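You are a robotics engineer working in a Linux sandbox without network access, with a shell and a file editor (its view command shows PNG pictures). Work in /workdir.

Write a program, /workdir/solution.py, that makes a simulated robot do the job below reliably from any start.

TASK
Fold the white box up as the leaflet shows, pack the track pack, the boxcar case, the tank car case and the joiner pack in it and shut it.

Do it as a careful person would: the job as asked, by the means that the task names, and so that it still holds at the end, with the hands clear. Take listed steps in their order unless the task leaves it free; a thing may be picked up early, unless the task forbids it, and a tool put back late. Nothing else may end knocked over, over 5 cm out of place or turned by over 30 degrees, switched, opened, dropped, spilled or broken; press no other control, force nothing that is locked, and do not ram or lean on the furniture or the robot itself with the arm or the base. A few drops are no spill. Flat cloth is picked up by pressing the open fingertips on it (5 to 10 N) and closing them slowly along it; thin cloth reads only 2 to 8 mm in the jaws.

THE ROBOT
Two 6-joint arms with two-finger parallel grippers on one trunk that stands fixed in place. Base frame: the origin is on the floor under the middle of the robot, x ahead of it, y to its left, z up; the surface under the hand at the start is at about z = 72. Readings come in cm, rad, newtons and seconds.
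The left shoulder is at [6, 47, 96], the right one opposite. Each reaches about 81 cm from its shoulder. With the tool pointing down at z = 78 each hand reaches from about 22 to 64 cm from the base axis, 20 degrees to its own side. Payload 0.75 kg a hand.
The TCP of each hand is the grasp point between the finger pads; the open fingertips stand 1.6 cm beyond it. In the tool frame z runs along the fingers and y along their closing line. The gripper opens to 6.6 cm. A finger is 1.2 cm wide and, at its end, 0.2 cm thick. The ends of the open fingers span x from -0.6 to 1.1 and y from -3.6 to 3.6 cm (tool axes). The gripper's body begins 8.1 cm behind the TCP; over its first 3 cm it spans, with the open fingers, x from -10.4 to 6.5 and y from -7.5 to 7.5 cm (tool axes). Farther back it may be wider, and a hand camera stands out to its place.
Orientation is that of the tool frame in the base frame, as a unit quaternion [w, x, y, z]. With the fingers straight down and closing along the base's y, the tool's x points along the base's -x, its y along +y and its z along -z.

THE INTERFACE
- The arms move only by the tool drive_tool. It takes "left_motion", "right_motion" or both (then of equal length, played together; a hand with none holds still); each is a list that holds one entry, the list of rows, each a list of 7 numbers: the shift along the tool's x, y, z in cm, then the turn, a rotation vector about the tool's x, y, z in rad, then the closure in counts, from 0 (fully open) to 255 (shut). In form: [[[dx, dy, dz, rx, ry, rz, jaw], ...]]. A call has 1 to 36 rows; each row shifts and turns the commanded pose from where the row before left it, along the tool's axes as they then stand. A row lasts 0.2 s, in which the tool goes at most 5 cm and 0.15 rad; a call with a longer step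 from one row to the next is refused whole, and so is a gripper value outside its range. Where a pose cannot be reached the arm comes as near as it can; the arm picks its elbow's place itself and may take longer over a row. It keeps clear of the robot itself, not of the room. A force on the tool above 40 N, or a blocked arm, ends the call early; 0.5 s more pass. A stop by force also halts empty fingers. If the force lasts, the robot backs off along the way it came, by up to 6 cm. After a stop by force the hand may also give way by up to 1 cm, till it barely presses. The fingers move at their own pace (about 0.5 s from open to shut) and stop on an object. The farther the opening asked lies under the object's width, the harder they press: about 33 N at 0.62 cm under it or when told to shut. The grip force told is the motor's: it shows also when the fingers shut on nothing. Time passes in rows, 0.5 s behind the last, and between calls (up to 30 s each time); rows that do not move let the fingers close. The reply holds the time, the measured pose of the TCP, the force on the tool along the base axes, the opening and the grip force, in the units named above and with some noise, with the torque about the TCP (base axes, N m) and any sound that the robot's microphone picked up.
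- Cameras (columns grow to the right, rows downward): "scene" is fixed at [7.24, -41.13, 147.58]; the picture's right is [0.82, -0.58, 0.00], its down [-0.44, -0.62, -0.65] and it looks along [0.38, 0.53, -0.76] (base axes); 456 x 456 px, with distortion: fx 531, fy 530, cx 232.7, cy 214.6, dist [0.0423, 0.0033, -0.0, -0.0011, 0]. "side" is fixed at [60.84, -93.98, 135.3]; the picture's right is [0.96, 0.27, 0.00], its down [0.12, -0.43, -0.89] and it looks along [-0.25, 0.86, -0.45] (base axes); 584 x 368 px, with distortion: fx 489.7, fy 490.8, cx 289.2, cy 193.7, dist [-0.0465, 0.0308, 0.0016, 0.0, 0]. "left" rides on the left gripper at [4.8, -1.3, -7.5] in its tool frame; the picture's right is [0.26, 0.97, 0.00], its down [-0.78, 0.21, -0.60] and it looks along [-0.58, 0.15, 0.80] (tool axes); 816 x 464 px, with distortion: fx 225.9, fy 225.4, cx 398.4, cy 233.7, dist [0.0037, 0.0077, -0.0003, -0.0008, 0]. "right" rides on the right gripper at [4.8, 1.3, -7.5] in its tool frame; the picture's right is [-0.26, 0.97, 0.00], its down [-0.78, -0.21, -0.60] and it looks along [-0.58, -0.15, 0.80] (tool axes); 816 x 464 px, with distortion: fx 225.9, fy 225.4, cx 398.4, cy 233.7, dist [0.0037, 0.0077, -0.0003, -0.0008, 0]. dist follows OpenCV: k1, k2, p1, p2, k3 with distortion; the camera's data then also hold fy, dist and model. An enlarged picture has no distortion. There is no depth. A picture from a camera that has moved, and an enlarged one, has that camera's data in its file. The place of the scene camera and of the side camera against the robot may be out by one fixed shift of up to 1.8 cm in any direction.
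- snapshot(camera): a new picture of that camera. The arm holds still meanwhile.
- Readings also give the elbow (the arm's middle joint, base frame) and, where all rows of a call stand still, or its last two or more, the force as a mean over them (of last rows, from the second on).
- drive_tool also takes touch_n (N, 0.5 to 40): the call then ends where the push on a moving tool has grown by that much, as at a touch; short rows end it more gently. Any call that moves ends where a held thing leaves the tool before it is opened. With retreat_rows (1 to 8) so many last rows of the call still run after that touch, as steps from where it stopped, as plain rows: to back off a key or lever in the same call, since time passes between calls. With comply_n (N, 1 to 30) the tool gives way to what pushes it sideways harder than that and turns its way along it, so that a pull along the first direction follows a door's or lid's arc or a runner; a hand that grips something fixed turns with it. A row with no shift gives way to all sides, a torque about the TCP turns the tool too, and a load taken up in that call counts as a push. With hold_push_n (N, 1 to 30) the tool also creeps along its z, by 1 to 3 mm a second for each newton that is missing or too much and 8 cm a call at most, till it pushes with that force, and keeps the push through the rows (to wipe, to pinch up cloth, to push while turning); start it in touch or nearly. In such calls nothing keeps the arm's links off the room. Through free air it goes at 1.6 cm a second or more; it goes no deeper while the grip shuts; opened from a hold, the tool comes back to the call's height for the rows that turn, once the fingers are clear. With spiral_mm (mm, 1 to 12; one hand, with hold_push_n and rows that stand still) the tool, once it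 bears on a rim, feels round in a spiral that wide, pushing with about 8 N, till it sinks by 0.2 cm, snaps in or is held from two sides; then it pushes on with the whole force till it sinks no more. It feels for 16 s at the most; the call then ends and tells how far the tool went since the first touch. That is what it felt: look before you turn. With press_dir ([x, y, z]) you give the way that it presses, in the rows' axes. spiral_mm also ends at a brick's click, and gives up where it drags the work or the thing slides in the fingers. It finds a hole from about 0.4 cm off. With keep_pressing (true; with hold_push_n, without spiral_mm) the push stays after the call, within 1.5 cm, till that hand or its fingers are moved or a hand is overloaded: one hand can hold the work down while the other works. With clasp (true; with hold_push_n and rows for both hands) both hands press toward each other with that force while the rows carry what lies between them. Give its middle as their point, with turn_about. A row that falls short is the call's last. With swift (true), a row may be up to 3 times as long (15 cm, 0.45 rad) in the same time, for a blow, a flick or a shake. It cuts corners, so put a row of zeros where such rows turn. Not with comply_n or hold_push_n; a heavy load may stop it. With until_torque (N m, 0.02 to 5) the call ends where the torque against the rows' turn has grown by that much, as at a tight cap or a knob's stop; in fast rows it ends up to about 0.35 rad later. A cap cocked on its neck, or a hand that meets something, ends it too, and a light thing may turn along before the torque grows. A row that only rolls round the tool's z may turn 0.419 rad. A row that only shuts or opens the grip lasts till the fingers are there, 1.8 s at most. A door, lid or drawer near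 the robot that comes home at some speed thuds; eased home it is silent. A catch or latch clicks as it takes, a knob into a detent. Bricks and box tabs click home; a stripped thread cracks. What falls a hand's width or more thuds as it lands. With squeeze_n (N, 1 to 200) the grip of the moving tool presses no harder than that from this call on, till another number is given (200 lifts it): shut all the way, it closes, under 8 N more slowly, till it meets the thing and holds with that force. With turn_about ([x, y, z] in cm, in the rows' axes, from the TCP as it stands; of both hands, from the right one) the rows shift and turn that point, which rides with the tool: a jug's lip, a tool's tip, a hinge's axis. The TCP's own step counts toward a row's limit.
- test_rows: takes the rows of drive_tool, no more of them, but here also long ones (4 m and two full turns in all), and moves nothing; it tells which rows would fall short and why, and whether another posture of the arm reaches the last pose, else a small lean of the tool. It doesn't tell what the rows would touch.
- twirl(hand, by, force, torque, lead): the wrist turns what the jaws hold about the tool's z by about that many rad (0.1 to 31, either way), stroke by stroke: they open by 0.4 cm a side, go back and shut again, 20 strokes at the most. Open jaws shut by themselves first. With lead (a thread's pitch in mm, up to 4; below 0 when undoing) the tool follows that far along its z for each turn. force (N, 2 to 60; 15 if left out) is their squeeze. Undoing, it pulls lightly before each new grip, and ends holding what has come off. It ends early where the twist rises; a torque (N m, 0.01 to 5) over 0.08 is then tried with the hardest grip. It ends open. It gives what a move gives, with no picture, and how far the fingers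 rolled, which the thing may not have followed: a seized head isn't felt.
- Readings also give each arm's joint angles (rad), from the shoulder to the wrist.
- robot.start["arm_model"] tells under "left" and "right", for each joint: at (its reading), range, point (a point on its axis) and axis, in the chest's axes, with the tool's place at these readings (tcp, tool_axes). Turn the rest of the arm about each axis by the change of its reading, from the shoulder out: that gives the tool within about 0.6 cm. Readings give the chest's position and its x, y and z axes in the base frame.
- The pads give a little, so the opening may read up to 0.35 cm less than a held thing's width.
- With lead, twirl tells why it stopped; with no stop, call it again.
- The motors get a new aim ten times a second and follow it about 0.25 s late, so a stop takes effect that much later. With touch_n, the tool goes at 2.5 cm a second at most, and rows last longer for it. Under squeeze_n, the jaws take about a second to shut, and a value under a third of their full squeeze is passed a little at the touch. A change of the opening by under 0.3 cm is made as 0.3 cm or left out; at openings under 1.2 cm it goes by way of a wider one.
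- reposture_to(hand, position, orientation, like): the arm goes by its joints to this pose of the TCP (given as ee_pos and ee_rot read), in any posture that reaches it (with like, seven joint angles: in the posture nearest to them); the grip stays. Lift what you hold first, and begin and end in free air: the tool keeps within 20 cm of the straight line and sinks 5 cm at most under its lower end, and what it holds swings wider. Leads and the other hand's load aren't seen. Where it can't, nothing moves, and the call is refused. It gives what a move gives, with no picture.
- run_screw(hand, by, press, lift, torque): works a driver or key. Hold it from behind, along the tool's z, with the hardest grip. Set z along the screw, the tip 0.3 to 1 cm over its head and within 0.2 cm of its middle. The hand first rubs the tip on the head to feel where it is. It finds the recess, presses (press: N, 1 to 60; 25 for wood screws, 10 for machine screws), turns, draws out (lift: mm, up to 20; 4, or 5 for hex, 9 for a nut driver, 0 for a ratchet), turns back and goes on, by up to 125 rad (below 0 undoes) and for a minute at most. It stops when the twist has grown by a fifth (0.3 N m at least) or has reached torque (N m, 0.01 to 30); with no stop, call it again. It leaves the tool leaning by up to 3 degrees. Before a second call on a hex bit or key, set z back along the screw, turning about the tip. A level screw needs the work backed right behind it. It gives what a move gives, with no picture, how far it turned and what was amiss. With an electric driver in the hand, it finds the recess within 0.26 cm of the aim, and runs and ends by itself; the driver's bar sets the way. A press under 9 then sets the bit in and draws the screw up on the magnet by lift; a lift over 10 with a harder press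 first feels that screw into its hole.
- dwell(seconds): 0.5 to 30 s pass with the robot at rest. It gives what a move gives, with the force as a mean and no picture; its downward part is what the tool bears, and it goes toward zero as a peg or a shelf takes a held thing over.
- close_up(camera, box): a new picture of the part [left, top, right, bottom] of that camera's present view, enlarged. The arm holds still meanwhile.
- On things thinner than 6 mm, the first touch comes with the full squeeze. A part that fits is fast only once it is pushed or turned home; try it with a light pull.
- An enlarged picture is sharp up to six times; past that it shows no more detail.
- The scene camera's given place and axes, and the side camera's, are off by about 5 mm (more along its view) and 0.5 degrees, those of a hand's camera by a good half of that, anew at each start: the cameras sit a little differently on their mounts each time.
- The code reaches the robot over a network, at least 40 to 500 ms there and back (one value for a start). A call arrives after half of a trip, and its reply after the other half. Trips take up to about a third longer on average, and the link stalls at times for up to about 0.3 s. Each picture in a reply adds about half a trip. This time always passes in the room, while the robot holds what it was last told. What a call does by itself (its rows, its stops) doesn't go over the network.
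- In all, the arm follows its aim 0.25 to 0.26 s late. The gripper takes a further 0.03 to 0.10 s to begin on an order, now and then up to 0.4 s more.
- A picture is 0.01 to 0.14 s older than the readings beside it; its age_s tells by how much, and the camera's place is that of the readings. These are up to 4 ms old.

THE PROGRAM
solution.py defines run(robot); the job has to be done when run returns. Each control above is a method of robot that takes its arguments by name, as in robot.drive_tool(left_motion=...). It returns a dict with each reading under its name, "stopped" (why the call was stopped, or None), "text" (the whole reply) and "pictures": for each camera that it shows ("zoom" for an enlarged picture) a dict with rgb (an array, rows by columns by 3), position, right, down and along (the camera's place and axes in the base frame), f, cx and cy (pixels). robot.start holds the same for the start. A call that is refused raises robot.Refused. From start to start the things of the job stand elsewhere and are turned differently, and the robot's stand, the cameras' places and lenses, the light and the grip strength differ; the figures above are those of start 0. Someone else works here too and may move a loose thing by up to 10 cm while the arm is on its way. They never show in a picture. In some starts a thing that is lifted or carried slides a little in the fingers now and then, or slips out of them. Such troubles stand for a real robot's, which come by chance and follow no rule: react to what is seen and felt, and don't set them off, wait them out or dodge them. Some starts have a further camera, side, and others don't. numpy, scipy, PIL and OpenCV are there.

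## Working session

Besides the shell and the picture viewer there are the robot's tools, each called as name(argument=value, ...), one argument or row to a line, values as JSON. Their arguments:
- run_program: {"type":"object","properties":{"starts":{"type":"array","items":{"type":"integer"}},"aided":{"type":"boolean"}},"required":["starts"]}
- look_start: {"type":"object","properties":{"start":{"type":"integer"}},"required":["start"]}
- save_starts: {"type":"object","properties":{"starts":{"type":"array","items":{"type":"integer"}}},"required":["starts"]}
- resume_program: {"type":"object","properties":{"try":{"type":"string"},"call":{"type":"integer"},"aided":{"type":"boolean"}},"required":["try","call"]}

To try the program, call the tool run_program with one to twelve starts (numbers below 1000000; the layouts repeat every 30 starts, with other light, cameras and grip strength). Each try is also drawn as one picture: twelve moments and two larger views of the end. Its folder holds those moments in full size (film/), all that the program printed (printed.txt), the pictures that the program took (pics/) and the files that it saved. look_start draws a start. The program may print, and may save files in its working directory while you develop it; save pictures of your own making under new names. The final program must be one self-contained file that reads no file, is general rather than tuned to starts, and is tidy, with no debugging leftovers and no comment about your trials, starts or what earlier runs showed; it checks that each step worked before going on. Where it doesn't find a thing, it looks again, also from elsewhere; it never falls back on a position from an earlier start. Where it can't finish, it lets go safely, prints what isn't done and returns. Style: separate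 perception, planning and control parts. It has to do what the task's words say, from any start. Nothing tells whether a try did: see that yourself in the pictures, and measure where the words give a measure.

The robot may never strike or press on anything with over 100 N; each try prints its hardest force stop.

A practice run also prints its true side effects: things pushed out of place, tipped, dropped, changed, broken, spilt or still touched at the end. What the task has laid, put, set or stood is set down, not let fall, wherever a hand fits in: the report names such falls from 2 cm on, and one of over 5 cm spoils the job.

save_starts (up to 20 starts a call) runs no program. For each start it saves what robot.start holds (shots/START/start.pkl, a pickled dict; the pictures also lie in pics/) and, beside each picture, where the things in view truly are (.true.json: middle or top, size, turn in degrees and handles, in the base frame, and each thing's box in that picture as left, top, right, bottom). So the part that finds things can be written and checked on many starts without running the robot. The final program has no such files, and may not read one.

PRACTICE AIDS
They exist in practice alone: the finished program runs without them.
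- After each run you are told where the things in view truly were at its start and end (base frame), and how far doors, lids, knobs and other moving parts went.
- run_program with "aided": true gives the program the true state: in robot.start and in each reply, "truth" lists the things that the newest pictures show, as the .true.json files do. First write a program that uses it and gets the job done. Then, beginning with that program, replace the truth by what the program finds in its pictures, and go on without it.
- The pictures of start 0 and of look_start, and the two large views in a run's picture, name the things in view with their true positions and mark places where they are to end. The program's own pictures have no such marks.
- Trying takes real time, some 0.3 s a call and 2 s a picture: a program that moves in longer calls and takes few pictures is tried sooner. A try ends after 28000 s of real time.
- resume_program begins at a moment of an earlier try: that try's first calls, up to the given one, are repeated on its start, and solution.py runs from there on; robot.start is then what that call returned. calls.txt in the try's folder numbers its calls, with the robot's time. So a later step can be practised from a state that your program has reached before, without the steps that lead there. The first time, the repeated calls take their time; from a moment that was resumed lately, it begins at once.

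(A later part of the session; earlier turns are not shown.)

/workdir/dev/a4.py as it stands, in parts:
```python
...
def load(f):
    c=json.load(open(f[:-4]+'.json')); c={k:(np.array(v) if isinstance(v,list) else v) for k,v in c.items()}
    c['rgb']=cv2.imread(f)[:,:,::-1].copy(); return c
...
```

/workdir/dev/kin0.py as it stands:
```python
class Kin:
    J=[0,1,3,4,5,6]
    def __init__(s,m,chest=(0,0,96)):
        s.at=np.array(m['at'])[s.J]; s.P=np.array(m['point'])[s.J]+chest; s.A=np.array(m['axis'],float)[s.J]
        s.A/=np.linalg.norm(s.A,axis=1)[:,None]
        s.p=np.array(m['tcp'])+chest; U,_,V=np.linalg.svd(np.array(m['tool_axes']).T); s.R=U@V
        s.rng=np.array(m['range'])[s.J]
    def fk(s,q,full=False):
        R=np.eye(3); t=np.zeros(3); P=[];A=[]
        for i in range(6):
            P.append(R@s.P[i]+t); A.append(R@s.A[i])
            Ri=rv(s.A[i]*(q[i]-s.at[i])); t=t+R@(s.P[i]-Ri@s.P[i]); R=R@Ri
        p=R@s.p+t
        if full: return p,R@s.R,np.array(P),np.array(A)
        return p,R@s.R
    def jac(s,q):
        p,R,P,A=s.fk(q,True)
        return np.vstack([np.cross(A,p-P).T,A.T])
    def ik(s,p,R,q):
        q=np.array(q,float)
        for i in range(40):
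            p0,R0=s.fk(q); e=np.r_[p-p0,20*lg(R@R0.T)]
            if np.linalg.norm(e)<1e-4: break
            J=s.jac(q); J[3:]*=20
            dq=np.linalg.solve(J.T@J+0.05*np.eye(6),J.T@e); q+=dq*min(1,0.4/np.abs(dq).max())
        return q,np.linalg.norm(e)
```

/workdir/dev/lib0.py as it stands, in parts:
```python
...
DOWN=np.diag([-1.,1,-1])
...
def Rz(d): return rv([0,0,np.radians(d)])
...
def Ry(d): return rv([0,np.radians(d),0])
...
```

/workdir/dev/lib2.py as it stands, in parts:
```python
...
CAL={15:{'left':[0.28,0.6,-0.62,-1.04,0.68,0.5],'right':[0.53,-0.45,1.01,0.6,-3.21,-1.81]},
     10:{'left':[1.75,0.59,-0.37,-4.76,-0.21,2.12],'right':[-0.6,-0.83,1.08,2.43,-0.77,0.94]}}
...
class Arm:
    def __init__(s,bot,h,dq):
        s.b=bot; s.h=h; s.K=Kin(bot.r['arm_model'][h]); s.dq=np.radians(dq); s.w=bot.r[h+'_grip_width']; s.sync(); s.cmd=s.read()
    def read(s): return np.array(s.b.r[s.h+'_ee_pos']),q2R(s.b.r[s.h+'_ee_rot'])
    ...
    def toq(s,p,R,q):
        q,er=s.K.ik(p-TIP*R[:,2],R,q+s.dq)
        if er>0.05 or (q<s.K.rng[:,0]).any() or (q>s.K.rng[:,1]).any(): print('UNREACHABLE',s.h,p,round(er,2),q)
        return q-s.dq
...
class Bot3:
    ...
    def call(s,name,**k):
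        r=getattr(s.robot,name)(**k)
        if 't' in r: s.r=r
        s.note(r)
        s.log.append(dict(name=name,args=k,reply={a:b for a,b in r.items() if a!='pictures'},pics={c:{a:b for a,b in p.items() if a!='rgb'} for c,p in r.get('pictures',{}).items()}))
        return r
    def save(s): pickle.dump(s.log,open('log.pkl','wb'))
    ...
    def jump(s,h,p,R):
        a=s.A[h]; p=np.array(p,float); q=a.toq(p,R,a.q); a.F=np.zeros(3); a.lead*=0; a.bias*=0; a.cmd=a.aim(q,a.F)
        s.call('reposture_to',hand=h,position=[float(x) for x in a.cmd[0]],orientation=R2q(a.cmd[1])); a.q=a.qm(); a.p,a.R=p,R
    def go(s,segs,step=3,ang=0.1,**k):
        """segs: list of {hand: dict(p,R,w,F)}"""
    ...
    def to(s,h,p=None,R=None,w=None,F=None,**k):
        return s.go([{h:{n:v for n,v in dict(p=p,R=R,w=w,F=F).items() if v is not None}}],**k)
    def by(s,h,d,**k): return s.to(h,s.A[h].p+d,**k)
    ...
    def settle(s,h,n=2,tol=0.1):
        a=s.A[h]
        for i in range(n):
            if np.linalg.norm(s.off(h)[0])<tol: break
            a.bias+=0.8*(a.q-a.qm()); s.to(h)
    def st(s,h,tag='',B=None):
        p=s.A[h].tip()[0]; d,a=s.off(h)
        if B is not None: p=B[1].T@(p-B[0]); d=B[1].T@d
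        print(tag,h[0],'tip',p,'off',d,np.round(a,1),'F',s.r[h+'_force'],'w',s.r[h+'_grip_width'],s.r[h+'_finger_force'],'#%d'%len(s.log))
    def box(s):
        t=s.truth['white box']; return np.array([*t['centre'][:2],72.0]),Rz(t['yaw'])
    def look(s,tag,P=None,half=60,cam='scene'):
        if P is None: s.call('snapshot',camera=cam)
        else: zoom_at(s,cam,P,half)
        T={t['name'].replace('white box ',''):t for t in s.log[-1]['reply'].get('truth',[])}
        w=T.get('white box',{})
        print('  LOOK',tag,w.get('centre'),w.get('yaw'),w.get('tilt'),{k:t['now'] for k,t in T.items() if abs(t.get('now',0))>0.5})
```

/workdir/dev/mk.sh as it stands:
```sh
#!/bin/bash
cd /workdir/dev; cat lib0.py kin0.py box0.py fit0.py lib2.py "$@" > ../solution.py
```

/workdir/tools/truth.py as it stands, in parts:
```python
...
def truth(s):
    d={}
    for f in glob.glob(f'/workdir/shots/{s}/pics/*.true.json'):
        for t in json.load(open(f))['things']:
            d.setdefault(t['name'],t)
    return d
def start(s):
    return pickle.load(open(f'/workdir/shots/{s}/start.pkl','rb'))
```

View /workdir/start0/pics/000_scene.png

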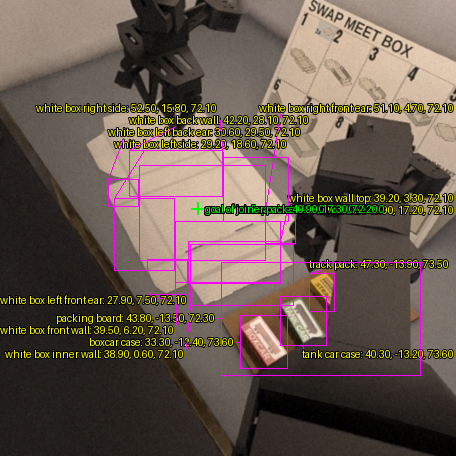

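```bash
cd /workdir && cat runs/023_start15/printed.txt | cut -c1-420 && wc -l runs/023_start15/calls.txt && tail -22 runs/023_start15/calls.txt | cut -c1-150
```

```text
  LOOK before [36.1, 13.2, 72.1] 12.0 0 {}
squeezed [10, 7] l tip [11.22  2.2  -0.11] off [-0.28  0.2  -0.11] [0.3 1.1 0. ] F [-12.6, 8.9, 25.8] w 6.18 8.9 #9
[(6, 1.0, 5.26, 1.6, 0.49)]
  LOOK before [36.7, 13.2, 72.1] 12.0 0 {'right side': 1.0}
squeezed [13, 20] l tip [11.19  2.46 -0.16] off [-0.31  0.46 -0.16] [ 0.9  1.3 -0. ] F [-7.3, 5.0, 29.1] w 6.17 17.7 #21
[(6, 8.3, 6.14, 16.7, 0.82), (9, 11.1, 4.91, 19.1, 0.56), (12, 13.8, 4.91, 19.1, 0.58), (15, 16.6, 4.91, 18.7, 0.58), (18, 19.7, 4.91, 18.6, 0.51), (21, 22.6, 4.9, 18.9, 0.49), (24, 25.8, 4.9, 19.0, 0.44), (28, 29.6, 4.9, 18.4, 0.32), (32, 33.5, 4.78, 18.7, 0.32), (36, 37.7, 4.68, 18.6, 0.38)]
  LOOK before [36.0, 13.0, 72.1] 13.0 0 {'right side': 14.6}
squeezed [10, 12] l tip [10.96  2.4  -0.12] off [-0.54  0.4  -0.12] [ 0.5  1.1 -0. ] F [0.7, -0.7, 23.5] w 6.02 9.7 #51
[(6, 22.8, 5.92, 7.7, 0.36), (9, 25.9, 5.3, 7.7, 0.23), (12, 27.6, 4.79, 8.7, 0.36), (15, 30.8, 4.75, 9.6, 0.4), (18, 33.7, 4.72, 9.6, 0.27), (21, 36.7, 4.7, 10.0, 0.25), (24, 39.7, 4.69, 9.4, 0.13), (28, 43.8, 4.68, 9.7, 0.24), (32, 47.9, 4.64, 10.0, 0.24), (36, 51.6, 4.63, 9.2, 0.25)]
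STOP stopped in row 2 (left hand): the held thing left the tool; the commanded pose is now the measured one
  LOOK before [35.5, 12.9, 72.1] 14.0 0 {'right side': 24.6, 'left side': 1.0}
STOP stopped in row 1 (left hand): the force on the tool passed its limit at 40 N (the readings are from after the stop); the commanded pose is now the measured one
squeezed [13, 30] l tip [11.35  2.2  -0.06] off [0. 0. 0.] [0. 0. 0.] F [4.5, -3.5, 0.3] w 5.4 0.0 #81
[(6, 33.9, 4.01, 0.1, 0.09), (9, 27.9, 4.0, 0.0, 0.08), (12, 25.7, 4.0, 0.0, 0.07), (15, 25.7, 4.0, 0.0, 0.06), (18, 25.7, 4.0, 0.0, 0.05), (21, 25.7, 4.0, 0.0, 0.07), (24, 25.7, 4.0, 0.0, 0.03), (28, 25.7, 4.0, 0.1, -0.02), (32, 25.7, 4.0, 0.0, 0.08), (36, 25.7, 4.0, 0.1, 0.1)]
  LOOK before [35.1, 12.4, 72.1] 14.0 0 {'right side': 25.7, 'left side': 0.7}
squeezed [6, 12] l tip [11.1   2.06 -0.06] off [-0.4   0.06 -0.06] [ 0.5  0.9 -0.2] F [-7.0, 4.0, 19.2] w 5.54 9.7 #111
[(6, 34.2, 5.28, 6.2, 0.4), (9, 36.7, 4.31, 8.5, 0.26), (12, 39.7, 4.3, 8.4, 0.33), (15, 43.2, 4.3, 7.4, 0.26), (18, 46.1, 4.27, 7.3, 0.27), (21, 49.2, 4.26, 6.8, 0.26), (24, 52.4, 4.24, 5.4, 0.23), (28, 56.6, 4.22, 5.3, 0.18), (32, 60.9, 4.18, 3.6, 0.18), (36, 64.8, 4.18, 3.9, 0.19)]
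  LOOK before [35.2, 12.4, 72.1] 15.0 0 {'right side': 32.3, 'left side': 0.8}
squeezed [6, 7] l tip [10.97  1.97 -0.07] off [-0.53 -0.03 -0.07] [ 0.2  0.7 -0.2] F [-3.4, 0.4, 16.1] w 4.94 5.4 #141
[(6, 46.5, 4.14, 3.0, 0.19), (9, 49.7, 4.1, 1.8, 0.37), (12, 53.3, 4.07, 0.7, 0.31), (15, 56.3, 4.06, 0.4, 0.29), (18, 58.8, 4.06, 0.5, 0.29), (21, 61.7, 4.06, 0.0, 0.34), (24, 64.4, 4.06, 0.1, 0.26), (28, 67.9, 4.06, 0.0, 0.21), (32, 70.7, 4.06, 0.3, 0.19), (36, 74.3, 4.04, 0.1, 0.29)]
164 runs/023_start15/calls.txt
143 124.5 s snapshot
144 125.4 s drive_tool
145 125.4 s snapshot
146 126.2 s drive_tool
147 126.4 s snapshot
148 127.2 s drive_tool
149 127.3 s snapshot
150 128.1 s drive_tool
151 128.1 s snapshot
152 128.9 s drive_tool
153 129.0 s snapshot
154 129.8 s drive_tool
155 129.9 s snapshot
156 130.7 s drive_tool
157 130.7 s snapshot
158 131.6 s drive_tool
159 131.6 s snapshot
160 132.4 s drive_tool
161 132.5 s snapshot
162 133.3 s drive_tool
163 135.1 s drive_tool
164 135.9 s drive_tool
```

```bash
cd /workdir && python3 - <<'E'
import pickle,json
s=pickle.load(open('shots/15/start.pkl','rb'))
print(json.dumps(s['arm_model']))
open('dev/model15.py','w').write('MODEL='+json.dumps(s['arm_model'])+'\n')
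print(s.keys())
print(s['text'][:1500])
E
sed -i "s/s.K=Kin(bot.r\['arm_model'\]\[h\])/s.K=Kin(bot.r.get('arm_model',MODEL)[h])/" dev/lib2.py
sed -i 's/cat lib0.py/cat model15.py lib0.py/' dev/mk.sh
cat > dev/e16.py <<'E'
def frame(b):
    b.look('now'); B=b.box(); return B,B[1],(lambda u,v,z: B[0]+B[1]@[u,v,z])
def pinch(b,sgn,v,ang,hold=0):
    B,Rb,W=frame(b); R=Rb@Rz(-90)@DOWN
    b.to('left',W(11.6*sgn,v,7),R,6.59); b.to('left',W(11.6*sgn,v,1.5)); b.settle('left')
    b.to('left',W(11.6*sgn,v,0.3),step=0.5)
    b.to('left',W(9.1*sgn,v,0.3),w=0,step=0.5,squeeze_n=30); b.st('left','pinched',B); b.look('pinched')
    for a in np.arange(90,ang+1,15)[1:]:
        Q=Rb@Ry(-(a-90)*sgn)@Rb.T
        b.to('left',W(9.1*sgn,v,0.1)+Q@[0,0,0.2+(a-90)/45*0.6],Q@R); b.st('left','bent',B); b.look('bent')
    if hold: b.call('dwell',seconds=hold); b.look('held')
    b.to('left',W(9.1*sgn,v,0.6),R)
    b.to('left',W(11*sgn,v,0.6),w=6.59,step=0.6); b.by('left',[0,0,7])
def run(robot):
    b=Bot3(robot,CAL[15])
    try:
        print('arm_model' in robot.start)
        b.jump('right',[30,-35,100],DOWN)
        b.jump('left',b.L.p+[0,0,6],Rz(14-90)@DOWN)
        pinch(b,1,2,90); pinch(b,1,2,90,30); pinch(b,1,2,135); frame(b)
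    finally: b.save()
E
dev/mk.sh e16.py
```

```text
{"left": {"at": [0.92241, 0.37333, 0.0, 1.24233, 0.00157, 1.54915, 0.917], "range": [[-3.05433, 3.05433], [-1.81514, 1.22173], [0.0, 0.0], [0.03491, 3.10669], [-3.05433, 3.05433], [-1.8326, 2.19911], [-3.05433, 3.05433]], "point": [[6.0, 47.0, -4.81], [6.0, 47.0, 0.0], [6.0, 47.0, 0.0], [15.96, 33.86, 25.76], [28.02, 17.93, 24.87], [34.05, 9.97, 24.42], [33.89, 10.15, 13.95]], "axis": [[0.0, 0.0, -1.0], [0.7971, 0.6039, 0.0], [0.0, 0.0, 0.0], [0.7971, 0.6039, 0.0], [-0.6033, 0.7963, 0.0448], [0.797, 0.6039, -0.0016], [0.0153, -0.0175, 0.9997]], "slides": [false, false, false, false, false, false, false], "tcp": [33.75, 10.32, 4.45], "tool_axes": [[-0.9999, 0.0045, 0.0146], [0.0048, 0.9998, 0.0175], [-0.0145, 0.0175, -0.9997]]}, "right": {"at": [0.47421, 0.1775, 0.0, 1.54968, -0.0007, 1.43658, 0.46949], "range": [[-3.05433, 3.05433], [-1.81514, 1.22173], [0.0, 0.0], [0.03491, 3.10669], [-3.05433, 3.05433], [-1.8326, 2.19911], [-3.05433, 3.05433]], "point": [[6.0, -47.0, -4.8], [6.0, -47.0, 0.0], [6.0, -47.0, 0.0], [15.93, -41.9, 28.48], [33.5, -32.88, 25.36], [42.29, -28.37, 23.8], [42.09, -28.48, 13.33]], "axis": [[0.0, 0.0, 1.0], [-0.4567, 0.8896, 0.0], [0.0, 0.0, 0.0], [-0.4567, 0.8896, 0.0], [0.8788, 0.4511, -0.1558], [-0.4568, 0.8896, -0.0007], [-0.0194, -0.0108, -0.9998]], "slides": [false, false, false, false, false, false, false], "tcp": [41.91, -28.59, 3.83], "tool_axes": [[-0.9998, -0.004, 0.0187], [-0.0042, 0.9999, -0.0107], [-0.0186, -0.0108, -0.9998]]}}
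dict_keys(['stopped', 'text', 't', 'left_ee_pos', 'left_ee_rot', 'left_force', 'left_torque', 'left_grip_width', 'left_finger_force', 'left_joint angles', 'left_elbow', 'right_ee_pos', 'right_ee_rot', 'right_force', 'right_torque', 'right_grip_width', 'right_finger_force', 'right_joint angles', 'right_elbow', 'chest position', 'chest axes', 'pictures', 'arm_model'])
t: 0.0
left_ee_pos: [33.75, 10.34, 100.46]
left_ee_rot: [-0.007, 0.003, 1.0, 0.009]
left_force: [-0.4, -0.2, -0.2]
left_torque: [-0.01, -0.01, -0.02]
left_grip_width: 6.6
left_finger_force: 0.0
left_joint angles: [0.923, 0.374, 0.0, 1.243, 0.002, 1.55, 0.916]
left_elbow: [16.0, 33.9, 121.8]
right_ee_pos: [41.91, -28.59, 99.83]
right_ee_rot: [-0.01, -0.002, 1.0, -0.005]
right_force: [0.0, -0.2, 1.0]
right_torque: [0.01, 0.02, -0.02]
right_grip_width: 6.6
right_finger_force: 0.1
right_joint angles: [0.475, 0.178, 0.0, 1.55, 0.0, 1.436, 0.469]
right_elbow: [15.91, -41.91, 124.51]
chest position: [0.01, -0.0, 95.99]
chest axes: [[1.0, -0.0002, 0.0], [0.0002, 1.0, 0.0], [0.0, 0.0, 1.0]]
```

resume_program(
  try="023_start15",
  call=164,
  aided=true,
)

```text
start 15: the program crashed; ended at 136 s after 0 calls; force stops 1, the hardest at 40 N; side effects: none; picture: runs/025_start15/film.png
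truly, at the start (base frame, cm): white box middle [36.1, 13.2, 72.1], turned 12.0 degrees; track pack middle [42.5, -18.4, 73.5], turned -91.0 degrees; white box inside top [36.1, 13.4, 72.2], turned 12.0 degrees; boxcar case middle [28.5, -17.6, 73.6], turned -90.0 degrees; tank car case middle [35.5, -18.0, 73.6], turned -97.0 degrees; joiner pack middle [49.4, -18.8, 73.6], turned -99.0 degrees; packing board middle [39.0, -18.2, 72.3], turned -93.0 degrees; white box front wall middle [38.4, 2.4, 72.1], turned to -0.0 degrees (shut 90.0, open 0.0); white box left side middle [24.6, 10.9, 72.1], turned to -0.0 degrees (shut 90.0, open 0.0); white box wall top middle [38.9, -0.4, 72.1], turned to -0.0 degrees (shut 90.0, open 0.0); white box left front ear middle [26.9, 0.0, 72.1], turned to -0.0 degrees (shut 90.0, open 0.0); white box back wall middle [33.8, 24.1, 72.1], turned to -0.0 degrees (shut 90.0, open 0.0); white box right side middle [47.6, 15.6, 72.1], turned to -0.0 degrees (shut 90.0, open 0.0); white box inner wall middle [39.5, -3.1, 72.1], turned to 0.0 degrees (shut 90.0, open 0.0); white box left back ear middle [22.4, 21.6, 72.1], turned to 0.0 degrees (shut 90.0, open 0.0); white box right front ear middle [49.8, 4.7, 72.1], turned to -0.0 degrees (shut 90.0, open 0.0)
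truly, at the end (base frame, cm): white box middle [35.1, 12.4, 72.1], turned 15.0 degrees; track pack middle [42.5, -18.4, 73.5], turned -91.0 degrees; white box inside top [35.0, 12.5, 72.2], turned 15.0 degrees; boxcar case middle [28.5, -17.6, 73.6], turned -90.0 degrees; tank car case middle [35.5, -18.0, 73.6], turned -97.0 degrees; joiner pack middle [49.4, -18.8, 73.6], turned -99.0 degrees; white box right side middle [45.8, 15.3, 73.7], turned to 37.8 degrees (shut 90.0, open 0.0); white box right back ear middle [43.0, 25.9, 73.7], turned to 0.1 degrees (shut 90.0, open 0.0); white box right front ear middle [48.7, 4.5, 73.7], turned to 0.1 degrees (shut 90.0, open 0.0); white box back wall middle [32.2, 23.1, 72.1], turned to -0.0 degrees (shut 90.0, open 0.0); white box front wall middle [37.9, 1.7, 72.1], turned to 0.4 degrees (shut 90.0, open 0.0); white box wall top middle [38.7, -1.0, 72.1], turned to 0.1 degrees (shut 90.0, open 0.0); white box right lid wing middle [39.8, 36.6, 72.1], turned to 0.2 degrees (shut 90.0, open 0.0); white box inner wall middle [39.4, -3.7, 72.2], turned to 0.1 degrees (shut 90.0, open 0.0); white box lid middle [29.4, 33.4, 72.1], turned to 0.0 degrees (shut 90.0, open 0.0); white box left side middle [23.8, 9.4, 72.1], turned to 0.7 degrees (shut 90.0, open 0.0)
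truly, parts that move: white box front wall turns from 90 (shut) to 0 (open) degrees: -0 at the start, -0 to 0.4 on the way, 0.4 at the end; white box left side turns from 90 (shut) to 0 (open) degrees: -0 at the start, -0 to 1 on the way, 0.7 at the end; white box wall top turns from 90 (shut) to 0 (open) degrees: -0 at the start, -0.1 to 0.1 on the way, 0.1 at the end; white box left front ear turns from 90 (shut) to 0 (open) degrees: -0 at the start, -0 to -0 on the way, -0 at the end; white box back wall turns from 90 (shut) to 0 (open) degrees: -0 at the start, -0 to 0.3 on the way, -0 at the end; white box right side turns from 90 (shut) to 0 (open) degrees: -0 at the start, -0 to 74.3 on the way, 37.8 at the end; white box inner wall turns from 90 (shut) to 0 (open) degrees: 0 at the start, -0.1 to 0.1 on the way, 0.1 at the end; white box left back ear turns from 90 (shut) to 0 (open) degrees: 0 at the start, 0 to 0 on the way, 0 at the end
88, in _run_code
          ~~~~~~~~~~~~~~^^^^^^^^^^^^^^^
  File "<frozen runpy>", line 294, in run_path
  File "<frozen runpy>", line 98, in _run_module_code
  File "<frozen runpy>", line 88, in _run_code
  File "solution.py", line 1, in <module>
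    MODEL={"left": {"at": [0.92241, 0.37333, 0.0, 1.24233, 0.00157, 1.54915, 0.917], "range": [[-3.05433, 3.05433], [-1.81514, 1.22173], [0.0, 0.0], [0.03491, 3.10669], [-3.05433, 3.05433], [-1.8326, 2.19911], [-3.05433, 3.05433]], "point": [[6.0, 47.0, -4.81], [6.0, 47.0, 0.0], [6.0, 47.0, 0.0], [15.96, 33.86, 25.76], [28.02, 17.93, 24.87], [34.05, 9.97, 24.42], [33.89, 10.15, 13.95]], "axis": [[0.0, 0.0, -1.0], [0.7971, 0.6039, 0.0], [0.0, 0.0, 0.0], [0.7971, 0.6039, 0.0], [-0.6033, 0.7963, 0.0448], [0.797, 0.6039, -0.0016], [0.0153, -0.0175, 0.9997]], "slides": [false, false, false, false, false, false, false], "tcp": [33.75, 10.32, 4.45], "tool_axes": [[-0.9999, 0.0045, 0.0146], [0.0048, 0.9998, 0.0175], [-0.0145, 0.0175, -0.9997]]}, "right": {"at": [0.47421, 0.1775, 0.0, 1.54968, -0.0007, 1.43658, 0.46949], "range": [[-3.05433, 3.05433], [-1.81514, 1.22173], [0.0, 0.0], [0.03491, 3.10669], [-3.05433, 3.05433], [-1.8326, 2.19911], [-3.05433, 3.05433]], "point": [[6.0, -47.0, -4.8], [6.0, -47.0, 0.0], [6.0, -47.0, 0.0], [15.93, -41.9, 28.48], [33.5, -32.88, 25.36], [42.29, -28.37, 23.8], [42.09, -28.48, 13.33]], "axis": [[0.0, 0.0, 1.0], [-0.4567, 0.8896, 0.0], [0.0, 0.0, 0.0], [-0.4567, 0.8896, 0.0], [0.8788, 0.4511, -0.1558], [-0.4568, 0.8896, -0.0007], [-0.0194, -0.0108, -0.9998]], "slides": [false, false, false, false, false, false, false], "tcp": [41.91, -28.59, 3.83], "tool_axes": [[-0.9998, -0.004, 0.0187], [-0.0042, 0.9999, -0.0107], [-0.0186, -0.0108, -0.9998]]}}
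                                                                                                                                                                                                                                                                                                                                                                                                                                                                                                                                                                                            ^^^^^
NameError: name 'false' is not defined. Did you mean: 'False'?
```

```bash
cd /workdir && python3 - <<'E'
import pickle
s=pickle.load(open('shots/15/start.pkl','rb'))
open('dev/model15.py','w').write('MODEL='+repr(s['arm_model']).replace("], '","],\n '")+'\n')
E
cat > dev/mk.sh <<'E'
#!/bin/bash
cd /workdir/dev; cat model15.py lib0.py kin0.py box0.py fit0.py lib2.py "$@" > ../solution.py; cd ..; python3 -c "import runpy; runpy.run_path('solution.py')"
E
dev/mk.sh e16.py
```

```text
(no output)
```

resume_program(
  try="023_start15",
  call=164,
  aided=true,
)

```text
start 15: the program ran to its end; ended at 204 s after 44 calls; force stops 0; side effects: none; picture: runs/026_start15/film.png
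truly, at the start (base frame, cm): white box middle [36.1, 13.2, 72.1], turned 12.0 degrees; track pack middle [42.5, -18.4, 73.5], turned -91.0 degrees; white box inside top [36.1, 13.4, 72.2], turned 12.0 degrees; boxcar case middle [28.5, -17.6, 73.6], turned -90.0 degrees; tank car case middle [35.5, -18.0, 73.6], turned -97.0 degrees; joiner pack middle [49.4, -18.8, 73.6], turned -99.0 degrees; packing board middle [39.0, -18.2, 72.3], turned -93.0 degrees; white box front wall middle [38.4, 2.4, 72.1], turned to -0.0 degrees (shut 90.0, open 0.0); white box left side middle [24.6, 10.9, 72.1], turned to -0.0 degrees (shut 90.0, open 0.0); white box wall top middle [38.9, -0.4, 72.1], turned to -0.0 degrees (shut 90.0, open 0.0); white box left front ear middle [26.9, 0.0, 72.1], turned to -0.0 degrees (shut 90.0, open 0.0); white box back wall middle [33.8, 24.1, 72.1], turned to -0.0 degrees (shut 90.0, open 0.0); white box right side middle [47.6, 15.6, 72.1], turned to -0.0 degrees (shut 90.0, open 0.0); white box inner wall middle [39.5, -3.1, 72.1], turned to 0.0 degrees (shut 90.0, open 0.0); white box left back ear middle [22.4, 21.6, 72.1], turned to 0.0 degrees (shut 90.0, open 0.0); white box right front ear middle [49.8, 4.7, 72.1], turned to -0.0 degrees (shut 90.0, open 0.0)
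truly, at the end (base frame, cm): white box middle [33.1, 11.3, 72.1], turned 15.0 degrees; track pack middle [42.5, -18.4, 73.5], turned -91.0 degrees; white box inside top [33.0, 11.5, 72.2], turned 15.0 degrees; boxcar case middle [28.5, -17.6, 73.6], turned -90.0 degrees; tank car case middle [35.5, -18.0, 73.6], turned -97.0 degrees; joiner pack middle [49.4, -18.8, 73.6], turned -99.0 degrees; white box right side middle [42.8, 14.0, 74.5], turned to 69.0 degrees (shut 90.0, open 0.0); white box right back ear middle [39.8, 24.6, 74.5], turned to 0.1 degrees (shut 90.0, open 0.0); white box right front ear middle [45.7, 3.2, 74.5], turned to -0.4 degrees (shut 90.0, open 0.0); white box back wall middle [30.2, 22.0, 72.1], turned to -0.2 degrees (shut 90.0, open 0.0); white box front wall middle [36.0, 0.7, 72.1], turned to 0.5 degrees (shut 90.0, open 0.0); white box wall top middle [36.7, -2.1, 72.1], turned to 0.1 degrees (shut 90.0, open 0.0); white box right lid wing middle [37.7, 35.5, 72.1], turned to 0.2 degrees (shut 90.0, open 0.0); white box inner wall middle [37.5, -4.8, 72.2], turned to 0.1 degrees (shut 90.0, open 0.0); white box left side middle [21.8, 8.2, 72.2], turned to 1.0 degrees (shut 90.0, open 0.0); white box lid middle [27.3, 32.3, 72.1], turned to 0.2 degrees (shut 90.0, open 0.0)
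truly, parts that move: white box front wall turns from 90 (shut) to 0 (open) degrees: -0 at the start, -0 to 0.6 on the way, 0.5 at the end; white box left side turns from 90 (shut) to 0 (open) degrees: -0 at the start, -0 to 1 on the way, 1 at the end; white box wall top turns from 90 (shut) to 0 (open) degrees: -0 at the start, -0 to 0.1 on the way, 0.1 at the end; white box left front ear turns from 90 (shut) to 0 (open) degrees: -0 at the start, -0 to -0 on the way, -0 at the end; white box back wall turns from 90 (shut) to 0 (open) degrees: -0 at the start, -0.6 to 0.1 on the way, -0.2 at the end; white box right side turns from 90 (shut) to 0 (open) degrees: -0 at the start, -0 to 132.6 on the way, 69 at the end; white box inner wall turns from 90 (shut) to 0 (open) degrees: 0 at the start, 0 to 0.1 on the way, 0.1 at the end; white box left back ear turns from 90 (shut) to 0 (open) degrees: 0 at the start, 0 to 0 on the way, 0 at the end
True
  LOOK now [35.1, 12.4, 72.1] 15.0 0 {'right side': 37.8, 'left side': 0.7}
pinched l tip [9.88 1.54 1.69] off [ 0.78 -0.46  1.39] [-1.2 -1.3  0.2] F [6.2, -5.7, 5.7] w 0.14 10.2 #9
  LOOK pinched [36.0, 12.0, 72.1] 16.0 0 {'right side': 88.6, 'left side': 0.7}
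  LOOK now [34.0, 11.7, 72.1] 15.0 0 {'right side': 44.2, 'left side': 0.7}
pinched l tip [9.18 1.99 0.43] off [ 0.08 -0.01  0.13] [ 0.1 -0.3  0.2] F [9.0, -7.3, -0.1] w 0.12 17.4 #20
  LOOK pinched [34.2, 11.6, 72.1] 16.0 0 {'right side': 89.1, 'left side': 0.6}
  LOOK held [34.0, 11.6, 72.2] 16.0 1 {'right side': 88.9, 'left side': 0.6}
  LOOK now [32.9, 11.4, 72.1] 15.0 0 {'right side': 51.5, 'left side': 0.6}
pinched l tip [9.34 1.97 0.37] off [ 0.24 -0.03  0.07] [-0.2 -0.1  0. ] F [9.3, -7.0, -4.0] w 0.12 16.0 #33
  LOOK pinched [33.3, 11.4, 72.1] 15.0 0 {'right side': 89.4, 'left side': 0.6}
bent l tip [8.97 1.91 0.39] off [-0.02 -0.09 -0.09] [-0.   0.3  0.1] F [6.1, -7.4, -5.8] w 0.12 15.9 #35
  LOOK bent [33.1, 11.3, 72.1] 16.0 0 {'right side': 103.4, 'left side': 0.6}
bent l tip [8.95 1.94 0.56] off [ 0.15 -0.06 -0.06] [ 0.1 -0.3  0.2] F [1.6, -2.2, 2.7] w 0.12 15.9 #37
  LOOK bent [33.1, 11.4, 72.2] 16.0 1 {'right side': 118.3, 'left side': 0.8}
bent l tip [8.61 1.81 0.72] off [ 0.07 -0.19  0.06] [-0.2 -0.2  0.2] F [0.9, -2.4, 4.0] w 0.12 16.3 #39
  LOOK bent [32.9, 11.3, 72.3] 16.0 1 {'right side': 132.6, 'left side': 1.0}
  LOOK now [33.1, 11.3, 72.1] 15.0 0 {'right side': 69.0, 'left side': 1.0}
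```

```bash
cd /workdir
cat > dev/e17.py <<'E'
def frame(b,tag='now'):
    b.look(tag); B=b.box(); return B,B[1],(lambda u,v,z: B[0]+B[1]@[u,v,z])
def pinch(b,sgn,v,ang,hold=0,back=None):
    B,Rb,W=frame(b); R=Rb@Rz(-90)@DOWN
    a0=b.truth['right side']['now']
    def pose(a,r):
        Q=Rb@Ry(-(a-90)*sgn)@Rb.T; return dict(p=W(9.1*sgn,v,0.1)+Q@[0,0,r],R=Q@R)
    a0=max(a0,50)
    b.go([{'left':dict(pose(a0,9),w=6.59)},{'left':pose(a0,3.0)}]); b.settle('left')
    b.to('left',w=0,squeeze_n=30)
    b.go([{'left':pose(a,3.0)} for a in np.linspace(a0,ang,8)]); b.st('left','bent',B); b.look('bent')
    t=time.time()
    for i in range(hold): b.call('dwell',seconds=30)
    if hold: b.look('held %d s (%.0f real)'%(30*hold,time.time()-t))
    b.go([{'left':pose(a,3.0)} for a in np.linspace(ang,back,8)])
    b.to('left',w=6.59); b.go([{'left':pose(back,9)}])
def run(robot):
    b=Bot3(robot,CAL[15])
    try:
        b.jump('right',[30,-35,100],DOWN)
        b.jump('left',b.L.p+[0,0,6],Rz(14-90)@DOWN)
        pinch(b,1,2,90,2,55); pinch(b,1,2,90,4,65); pinch(b,1,2,90,8,70); pinch(b,1,2,140,2,90); pinch(b,1,2,40,0,70); frame(b)
    finally: b.save()
E
dev/mk.sh e17.py
```

```text
(no output)
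```

resume_program(
  try="023_start15",
  call=164,
  aided=true,
)

```text
start 15: the program crashed; ended at 214 s after 18 calls; force stops 0; side effects: none; picture: runs/027_start15/film.png
truly, at the start (base frame, cm): white box middle [36.1, 13.2, 72.1], turned 12.0 degrees; track pack middle [42.5, -18.4, 73.5], turned -91.0 degrees; white box inside top [36.1, 13.4, 72.2], turned 12.0 degrees; boxcar case middle [28.5, -17.6, 73.6], turned -90.0 degrees; tank car case middle [35.5, -18.0, 73.6], turned -97.0 degrees; joiner pack middle [49.4, -18.8, 73.6], turned -99.0 degrees; packing board middle [39.0, -18.2, 72.3], turned -93.0 degrees; white box front wall middle [38.4, 2.4, 72.1], turned to -0.0 degrees (shut 90.0, open 0.0); white box left side middle [24.6, 10.9, 72.1], turned to -0.0 degrees (shut 90.0, open 0.0); white box wall top middle [38.9, -0.4, 72.1], turned to -0.0 degrees (shut 90.0, open 0.0); white box left front ear middle [26.9, 0.0, 72.1], turned to -0.0 degrees (shut 90.0, open 0.0); white box back wall middle [33.8, 24.1, 72.1], turned to -0.0 degrees (shut 90.0, open 0.0); white box right side middle [47.6, 15.6, 72.1], turned to -0.0 degrees (shut 90.0, open 0.0); white box inner wall middle [39.5, -3.1, 72.1], turned to 0.0 degrees (shut 90.0, open 0.0); white box left back ear middle [22.4, 21.6, 72.1], turned to 0.0 degrees (shut 90.0, open 0.0); white box right front ear middle [49.8, 4.7, 72.1], turned to -0.0 degrees (shut 90.0, open 0.0)
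truly, at the end (base frame, cm): white box middle [33.6, 12.3, 72.1], turned 14.0 degrees; track pack middle [42.5, -18.4, 73.5], turned -91.0 degrees; white box inside top [33.6, 12.4, 72.2], turned 14.0 degrees; boxcar case middle [28.5, -17.6, 73.6], turned -90.0 degrees; tank car case middle [35.5, -18.0, 73.6], turned -97.0 degrees; joiner pack middle [49.4, -18.8, 73.6], turned -99.0 degrees; white box right side middle [44.3, 15.0, 73.9], turned to 44.4 degrees (shut 90.0, open 0.0); white box right back ear middle [41.5, 25.7, 73.9], turned to 0.1 degrees (shut 90.0, open 0.0); white box right front ear middle [47.0, 4.2, 73.9], turned to 0.1 degrees (shut 90.0, open 0.0); white box back wall middle [30.9, 23.0, 72.1], turned to 0.0 degrees (shut 90.0, open 0.0); white box front wall middle [36.3, 1.6, 72.1], turned to 0.1 degrees (shut 90.0, open 0.0); white box right lid wing middle [38.7, 36.4, 72.1], turned to 0.1 degrees (shut 90.0, open 0.0); white box wall top middle [37.0, -1.2, 72.1], turned to 0.1 degrees (shut 90.0, open 0.0); swap meet box leaflet middle [71.4, 6.0, 85.3], turned -92.0 degrees; white box inner wall middle [37.7, -3.9, 72.1], turned to 0.1 degrees (shut 90.0, open 0.0); white box lid middle [28.3, 33.4, 72.1], turned to -0.0 degrees (shut 90.0, open 0.0)
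truly, parts that move: white box front wall turns from 90 (shut) to 0 (open) degrees: -0 at the start, -0 to 0.4 on the way, 0.1 at the end; white box left side turns from 90 (shut) to 0 (open) degrees: -0 at the start, -0 to 0.8 on the way, 0.7 at the end; white box wall top turns from 90 (shut) to 0 (open) degrees: -0 at the start, -0 to 0.1 on the way, 0.1 at the end; white box left front ear turns from 90 (shut) to 0 (open) degrees: -0 at the start, -0 to -0 on the way, -0 at the end; white box back wall turns from 90 (shut) to 0 (open) degrees: -0 at the start, -0 to 0.1 on the way, 0 at the end; white box right side turns from 90 (shut) to 0 (open) degrees: -0 at the start, -0 to 78 on the way, 44.4 at the end; white box inner wall turns from 90 (shut) to 0 (open) degrees: 0 at the start, 0 to 0.1 on the way, 0.1 at the end; white box left back ear turns from 90 (shut) to 0 (open) degrees: 0 at the start, 0 to 0 on the way, 0 at the end
.87]
UNREACHABLE left [45.23 17.19 74.4 ] 0.0 [ 0.46  1.24  0.65  0.45  1.79 -0.87]
UNREACHABLE left [45.23 17.19 74.4 ] 0.0 [ 0.46  1.24  0.65  0.45  1.79 -0.87]
UNREACHABLE left [45.23 17.19 74.4 ] 0.0 [ 0.46  1.24  0.65  0.45  1.79 -0.87]
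UNREACHABLE left [45.23 17.19 74.4 ] 0.0 [ 0.46  1.24  0.65  0.45  1.79 -0.87]
bent l tip [8.86 2.63 4.57] off [-0.24  0.63  1.47] [-1.8 -0.1 -1.9] F [7.0, -6.4, 2.5] w 0.14 32.1 #8
  LOOK bent [33.5, 12.8, 72.1] 15.0 0 {'right side': 75.9, 'left side': 0.8}
  LOOK held 60 s (50 real) [33.5, 13.1, 72.1] 14.0 0 {'right side': 78.0, 'left side': 0.7}
UNREACHABLE left [48.36 18.02 79.47] 0.0 [ 0.44  1.23  0.44  0.41  1.93 -0.81]
  LOOK now [33.6, 12.3, 72.1] 14.0 0 {'right side': 44.4}
UNREACHABLE left [47.56 17.84 78.99] 0.2 [ 0.44  1.5  -0.04  0.51  2.19 -0.7 ]
UNREACHABLE left [45.69 17.38 76.7 ] 0.0 [ 0.46  1.62 -0.21  0.55  2.22 -0.64]
UNREACHABLE left [43.82 16.91 74.4 ] 0.0 [ 0.48  1.75 -0.38  0.58  2.25 -0.59]
UNREACHABLE left [43.82 16.91 74.4 ] 0.0 [ 0.48  1.75 -0.38  0.58  2.25 -0.59]
Traceback (most recent call last):
  File "solution.py", line 292, in run
    pinch(b,1,2,90,2,55); pinch(b,1,2,90,4,65); pinch(b,1,2,90,8,70); pinch(b,1,2,140,2,90); pinch(b,1,2,40,0,70); frame(b)
                          ~~~~~^^^^^^^^^^^^^^^
  File "solution.py", line 279, in pinch
    b.go([{'left':dict(pose(a0,9),w=6.59)},{'left':pose(a0,3.0)}]); b.settle('left')
                                                                    ~~~~~~~~^^^^^^^^
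  File "solution.py", line 258, in settle
    a.bias+=0.8*(a.q-a.qm()); s.to(h)
                              ~~~~^^^
  File "solution.py", line 250, in to
    return s.go([{h:{n:v for n,v in dict(p=p,R=R,w=w,F=F).items() if v is not None}}],**k)
           ~~~~^^^^^^^^^^^^^^^^^^^^^^^^^^^^^^^^^^^^^^^^^^^^^^^^^^^^^^^^^^^^^^^^^^^^^^^^^^^
  File "solution.py", line 241, in go
    r=s.call('drive_tool',**{h+'_motion':[rows[h][i:i+36]] for h in hands},**k)
  File "solution.py", line 223, in call
    r=getattr(s.robot,name)(**k)
Refused: row 1 steps farther than a row can; nothing moved
```

```bash
cd /workdir && sed -i "s/print('UNREACHABLE',s.h,p,round(er,2),q)/raise Stop('UNREACHABLE %s %s %.2f %s'%(s.h,p,er,q))/" dev/lib2.py && cat > dev/e17.py <<'E'
def frame(b,tag='now'):
    b.look(tag); B=b.box(); return B,B[1],(lambda u,v,z: B[0]+B[1]@[u,v,z])
def pinch(b,sgn,v,ang,hold=0,r=0.4):
    B,Rb,W=frame(b); R=Rb@Rz(-90)@DOWN
    a0=np.radians(b.truth['right side']['now']); uc=9.1+max(0,5.25*np.cos(a0)-2.3)
    def pose(a,r):
        Q=Rb@Ry(-(a-90)*sgn)@Rb.T; return dict(p=W(9.1*sgn,v,0.1)+Q@[0,0,r],R=Q@R)
    b.to('left',W(uc*sgn,v,7),R,6.59); b.to('left',W(uc*sgn,v,0.6)); b.settle('left')
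    b.to('left',W(9.1*sgn,v,0.5),w=0,step=0.5,squeeze_n=30)
    b.go([{'left':pose(a,r)} for a in np.linspace(90,ang,8)]); b.st('left','bent',B); b.look('bent')
    for i in range(hold): b.call('dwell',seconds=30)
    if hold: b.look('held %d s'%(30*hold))
    b.go([{'left':pose(a,r)} for a in np.linspace(ang,90,8)])
    b.to('left',w=6.59); b.by('left',[0,0,7])
def run(robot):
    b=Bot3(robot,CAL[15])
    try:
        b.jump('right',[30,-35,100],DOWN)
        b.jump('left',b.L.p+[0,0,6],Rz(14-90)@DOWN)
        pinch(b,1,2,90,2); pinch(b,1,2,90,4); pinch(b,1,2,90,6); pinch(b,1,2,147,0,3.4); pinch(b,1,2,147,2,3.4); frame(b); b.call('dwell',seconds=30);b.call('dwell',seconds=30); frame(b)
    except Stop as e: print(e)
    finally: b.save()
E
dev/mk.sh e17.py
```

```text
(no output)
```

resume_program(
  try="023_start15",
  call=164,
  aided=true,
)

```text
start 15: the program ran to its end; ended at 693 s after 79 calls; force stops 0; side effects: none; picture: runs/028_start15/film.png
truly, at the start (base frame, cm): white box middle [36.1, 13.2, 72.1], turned 12.0 degrees; track pack middle [42.5, -18.4, 73.5], turned -91.0 degrees; white box inside top [36.1, 13.4, 72.2], turned 12.0 degrees; boxcar case middle [28.5, -17.6, 73.6], turned -90.0 degrees; tank car case middle [35.5, -18.0, 73.6], turned -97.0 degrees; joiner pack middle [49.4, -18.8, 73.6], turned -99.0 degrees; packing board middle [39.0, -18.2, 72.3], turned -93.0 degrees; white box front wall middle [38.4, 2.4, 72.1], turned to -0.0 degrees (shut 90.0, open 0.0); white box left side middle [24.6, 10.9, 72.1], turned to -0.0 degrees (shut 90.0, open 0.0); white box wall top middle [38.9, -0.4, 72.1], turned to -0.0 degrees (shut 90.0, open 0.0); white box left front ear middle [26.9, 0.0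, 72.1], turned to -0.0 degrees (shut 90.0, open 0.0); white box back wall middle [33.8, 24.1, 72.1], turned to -0.0 degrees (shut 90.0, open 0.0); white box right side middle [47.6, 15.6, 72.1], turned to -0.0 degrees (shut 90.0, open 0.0); white box inner wall middle [39.5, -3.1, 72.1], turned to 0.0 degrees (shut 90.0, open 0.0); white box left back ear middle [22.4, 21.6, 72.1], turned to 0.0 degrees (shut 90.0, open 0.0); white box right front ear middle [49.8, 4.7, 72.1], turned to -0.0 degrees (shut 90.0, open 0.0)
truly, at the end (base frame, cm): white box middle [34.8, 11.0, 72.1], turned 19.0 degrees; track pack middle [42.4, -18.4, 73.5], turned -91.0 degrees; white box inside top [34.7, 11.1, 72.2], turned 19.0 degrees; boxcar case middle [28.5, -17.7, 73.6], turned -90.0 degrees; tank car case middle [35.5, -18.1, 73.6], turned -97.0 degrees; joiner pack middle [49.4, -18.8, 73.6], turned -99.0 degrees; white box right side middle [43.8, 14.0, 74.7], turned to 81.4 degrees (shut 90.0, open 0.0); white box right back ear middle [40.3, 24.5, 74.6], turned to -1.0 degrees (shut 90.0, open 0.0); white box right front ear middle [47.4, 3.5, 74.7], turned to -1.0 degrees (shut 90.0, open 0.0); white box back wall middle [31.2, 21.5, 72.1], turned to -0.1 degrees (shut 90.0, open 0.0); white box front wall middle [38.3, 0.5, 72.1], turned to -0.1 degrees (shut 90.0, open 0.0); white box wall top middle [39.3, -2.2, 72.1], turned to 0.1 degrees (shut 90.0, open 0.0); white box right lid wing middle [37.9, 35.4, 72.1], turned to 0.2 degrees (shut 90.0, open 0.0); white box inner wall middle [40.2, -4.8, 72.1], turned to 0.1 degrees (shut 90.0, open 0.0); white box left side middle [23.7, 7.2, 72.2], turned to 1.0 degrees (shut 90.0, open 0.0); white box lid middle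 [27.8, 31.6, 72.1], turned to 0.1 degrees (shut 90.0, open 0.0)
truly, parts that move: white box front wall turns from 90 (shut) to 0 (open) degrees: -0 at the start, -0.1 to 1.3 on the way, -0.1 at the end; white box left side turns from 90 (shut) to 0 (open) degrees: -0 at the start, -0 to 4.6 on the way, 1 at the end; white box wall top turns from 90 (shut) to 0 (open) degrees: -0 at the start, -0 to 0.4 on the way, 0.1 at the end; white box left front ear turns from 90 (shut) to 0 (open) degrees: -0 at the start, -0 to -0 on the way, -0 at the end; white box back wall turns from 90 (shut) to 0 (open) degrees: -0 at the start, -1.4 to 0.8 on the way, -0.1 at the end; white box right side turns from 90 (shut) to 0 (open) degrees: -0 at the start, -0 to 140.2 on the way, 81.4 at the end; white box inner wall turns from 90 (shut) to 0 (open) degrees: 0 at the start, 0 to 0.3 on the way, 0.1 at the end; white box left back ear turns from 90 (shut) to 0 (open) degrees: 0 at the start, 0 to 0.1 on the way, 0.1 at the end
  LOOK now [35.1, 12.4, 72.1] 15.0 0 {'right side': 37.8, 'left side': 0.7}
bent l tip [9.7  1.66 1.35] off [ 0.6  -0.34  0.85] [-0.8 -1.2  0.2] F [8.8, -5.6, -0.3] w 0.1 27.5 #9
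  LOOK bent [36.0, 12.1, 72.1] 16.0 0 {'right side': 90.4, 'left side': 0.7}
  LOOK held 60 s [35.6, 12.1, 72.1] 16.0 0 {'right side': 90.2, 'left side': 0.7}
  LOOK now [35.0, 12.0, 72.1] 16.0 0 {'right side': 52.2, 'left side': 0.7}
bent l tip [9.25 2.1  0.62] off [0.15 0.1  0.12] [-0.1  0.   0.8] F [6.8, -4.3, -2.8] w 0.08 32.1 #23
  LOOK bent [35.3, 11.9, 72.1] 17.0 0 {'right side': 89.6, 'left side': 0.6}
  LOOK held 120 s [35.0, 11.7, 72.3] 17.0 1 {'right side': 88.7, 'left side': 0.6}
  LOOK now [34.4, 11.5, 72.1] 17.0 0 {'right side': 52.2, 'left side': 0.6}
bent l tip [9.37 2.38 0.49] off [ 0.27  0.38 -0.01] [0.  0.2 0.4] F [7.7, -4.8, 0.2] w 0.08 32.2 #39
  LOOK bent [34.8, 11.6, 72.1] 18.0 0 {'right side': 89.3, 'left side': 0.6}
  LOOK held 180 s [34.6, 11.5, 72.5] 18.0 2 {'right side': 87.9, 'left side': 0.7}
  LOOK now [34.1, 11.3, 72.1] 18.0 0 {'right side': 52.2, 'left side': 0.7}
bent l tip [6.44 1.9  2.05] off [ 0.2  -0.1   0.09] [-0.1  0.2  0.1] F [-2.2, 8.2, 6.3] w 0.1 31.7 #57
  LOOK bent [32.4, 10.7, 72.9] 19.0 5 {'right side': 140.2, 'right back ear': -3.0, 'right front ear': -3.2, 'front wall': 1.3, 'left side': 4.6}
  LOOK now [34.3, 11.0, 72.1] 18.0 0 {'right side': 74.3, 'right back ear': -1.1, 'right front ear': -1.1, 'left side': 1.2}
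bent l tip [6.4  1.98 2.56] off [ 0.15 -0.02  0.6 ] [-0.9 -0.3  0.2] F [-1.7, 6.1, 5.1] w 0.08 32.0 #68
  LOOK bent [32.3, 10.4, 73.4] 19.0 6 {'right side': 139.1, 'right back ear': -2.5, 'right front ear': -2.5, 'left side': 3.0}
  LOOK held 60 s [32.3, 10.2, 73.4] 18.0 6 {'right side': 139.6, 'right back ear': -4.0, 'back wall': 0.8, 'right front ear': -4.0, 'left side': 3.8}
  LOOK now [34.8, 11.0, 72.1] 19.0 0 {'right side': 81.4, 'right back ear': -1.0, 'right front ear': -1.0, 'left side': 1.0}
  LOOK now [34.8, 11.0, 72.1] 19.0 0 {'right side': 81.4, 'right back ear': -1.0, 'right front ear': -1.0, 'left side': 1.0}
```

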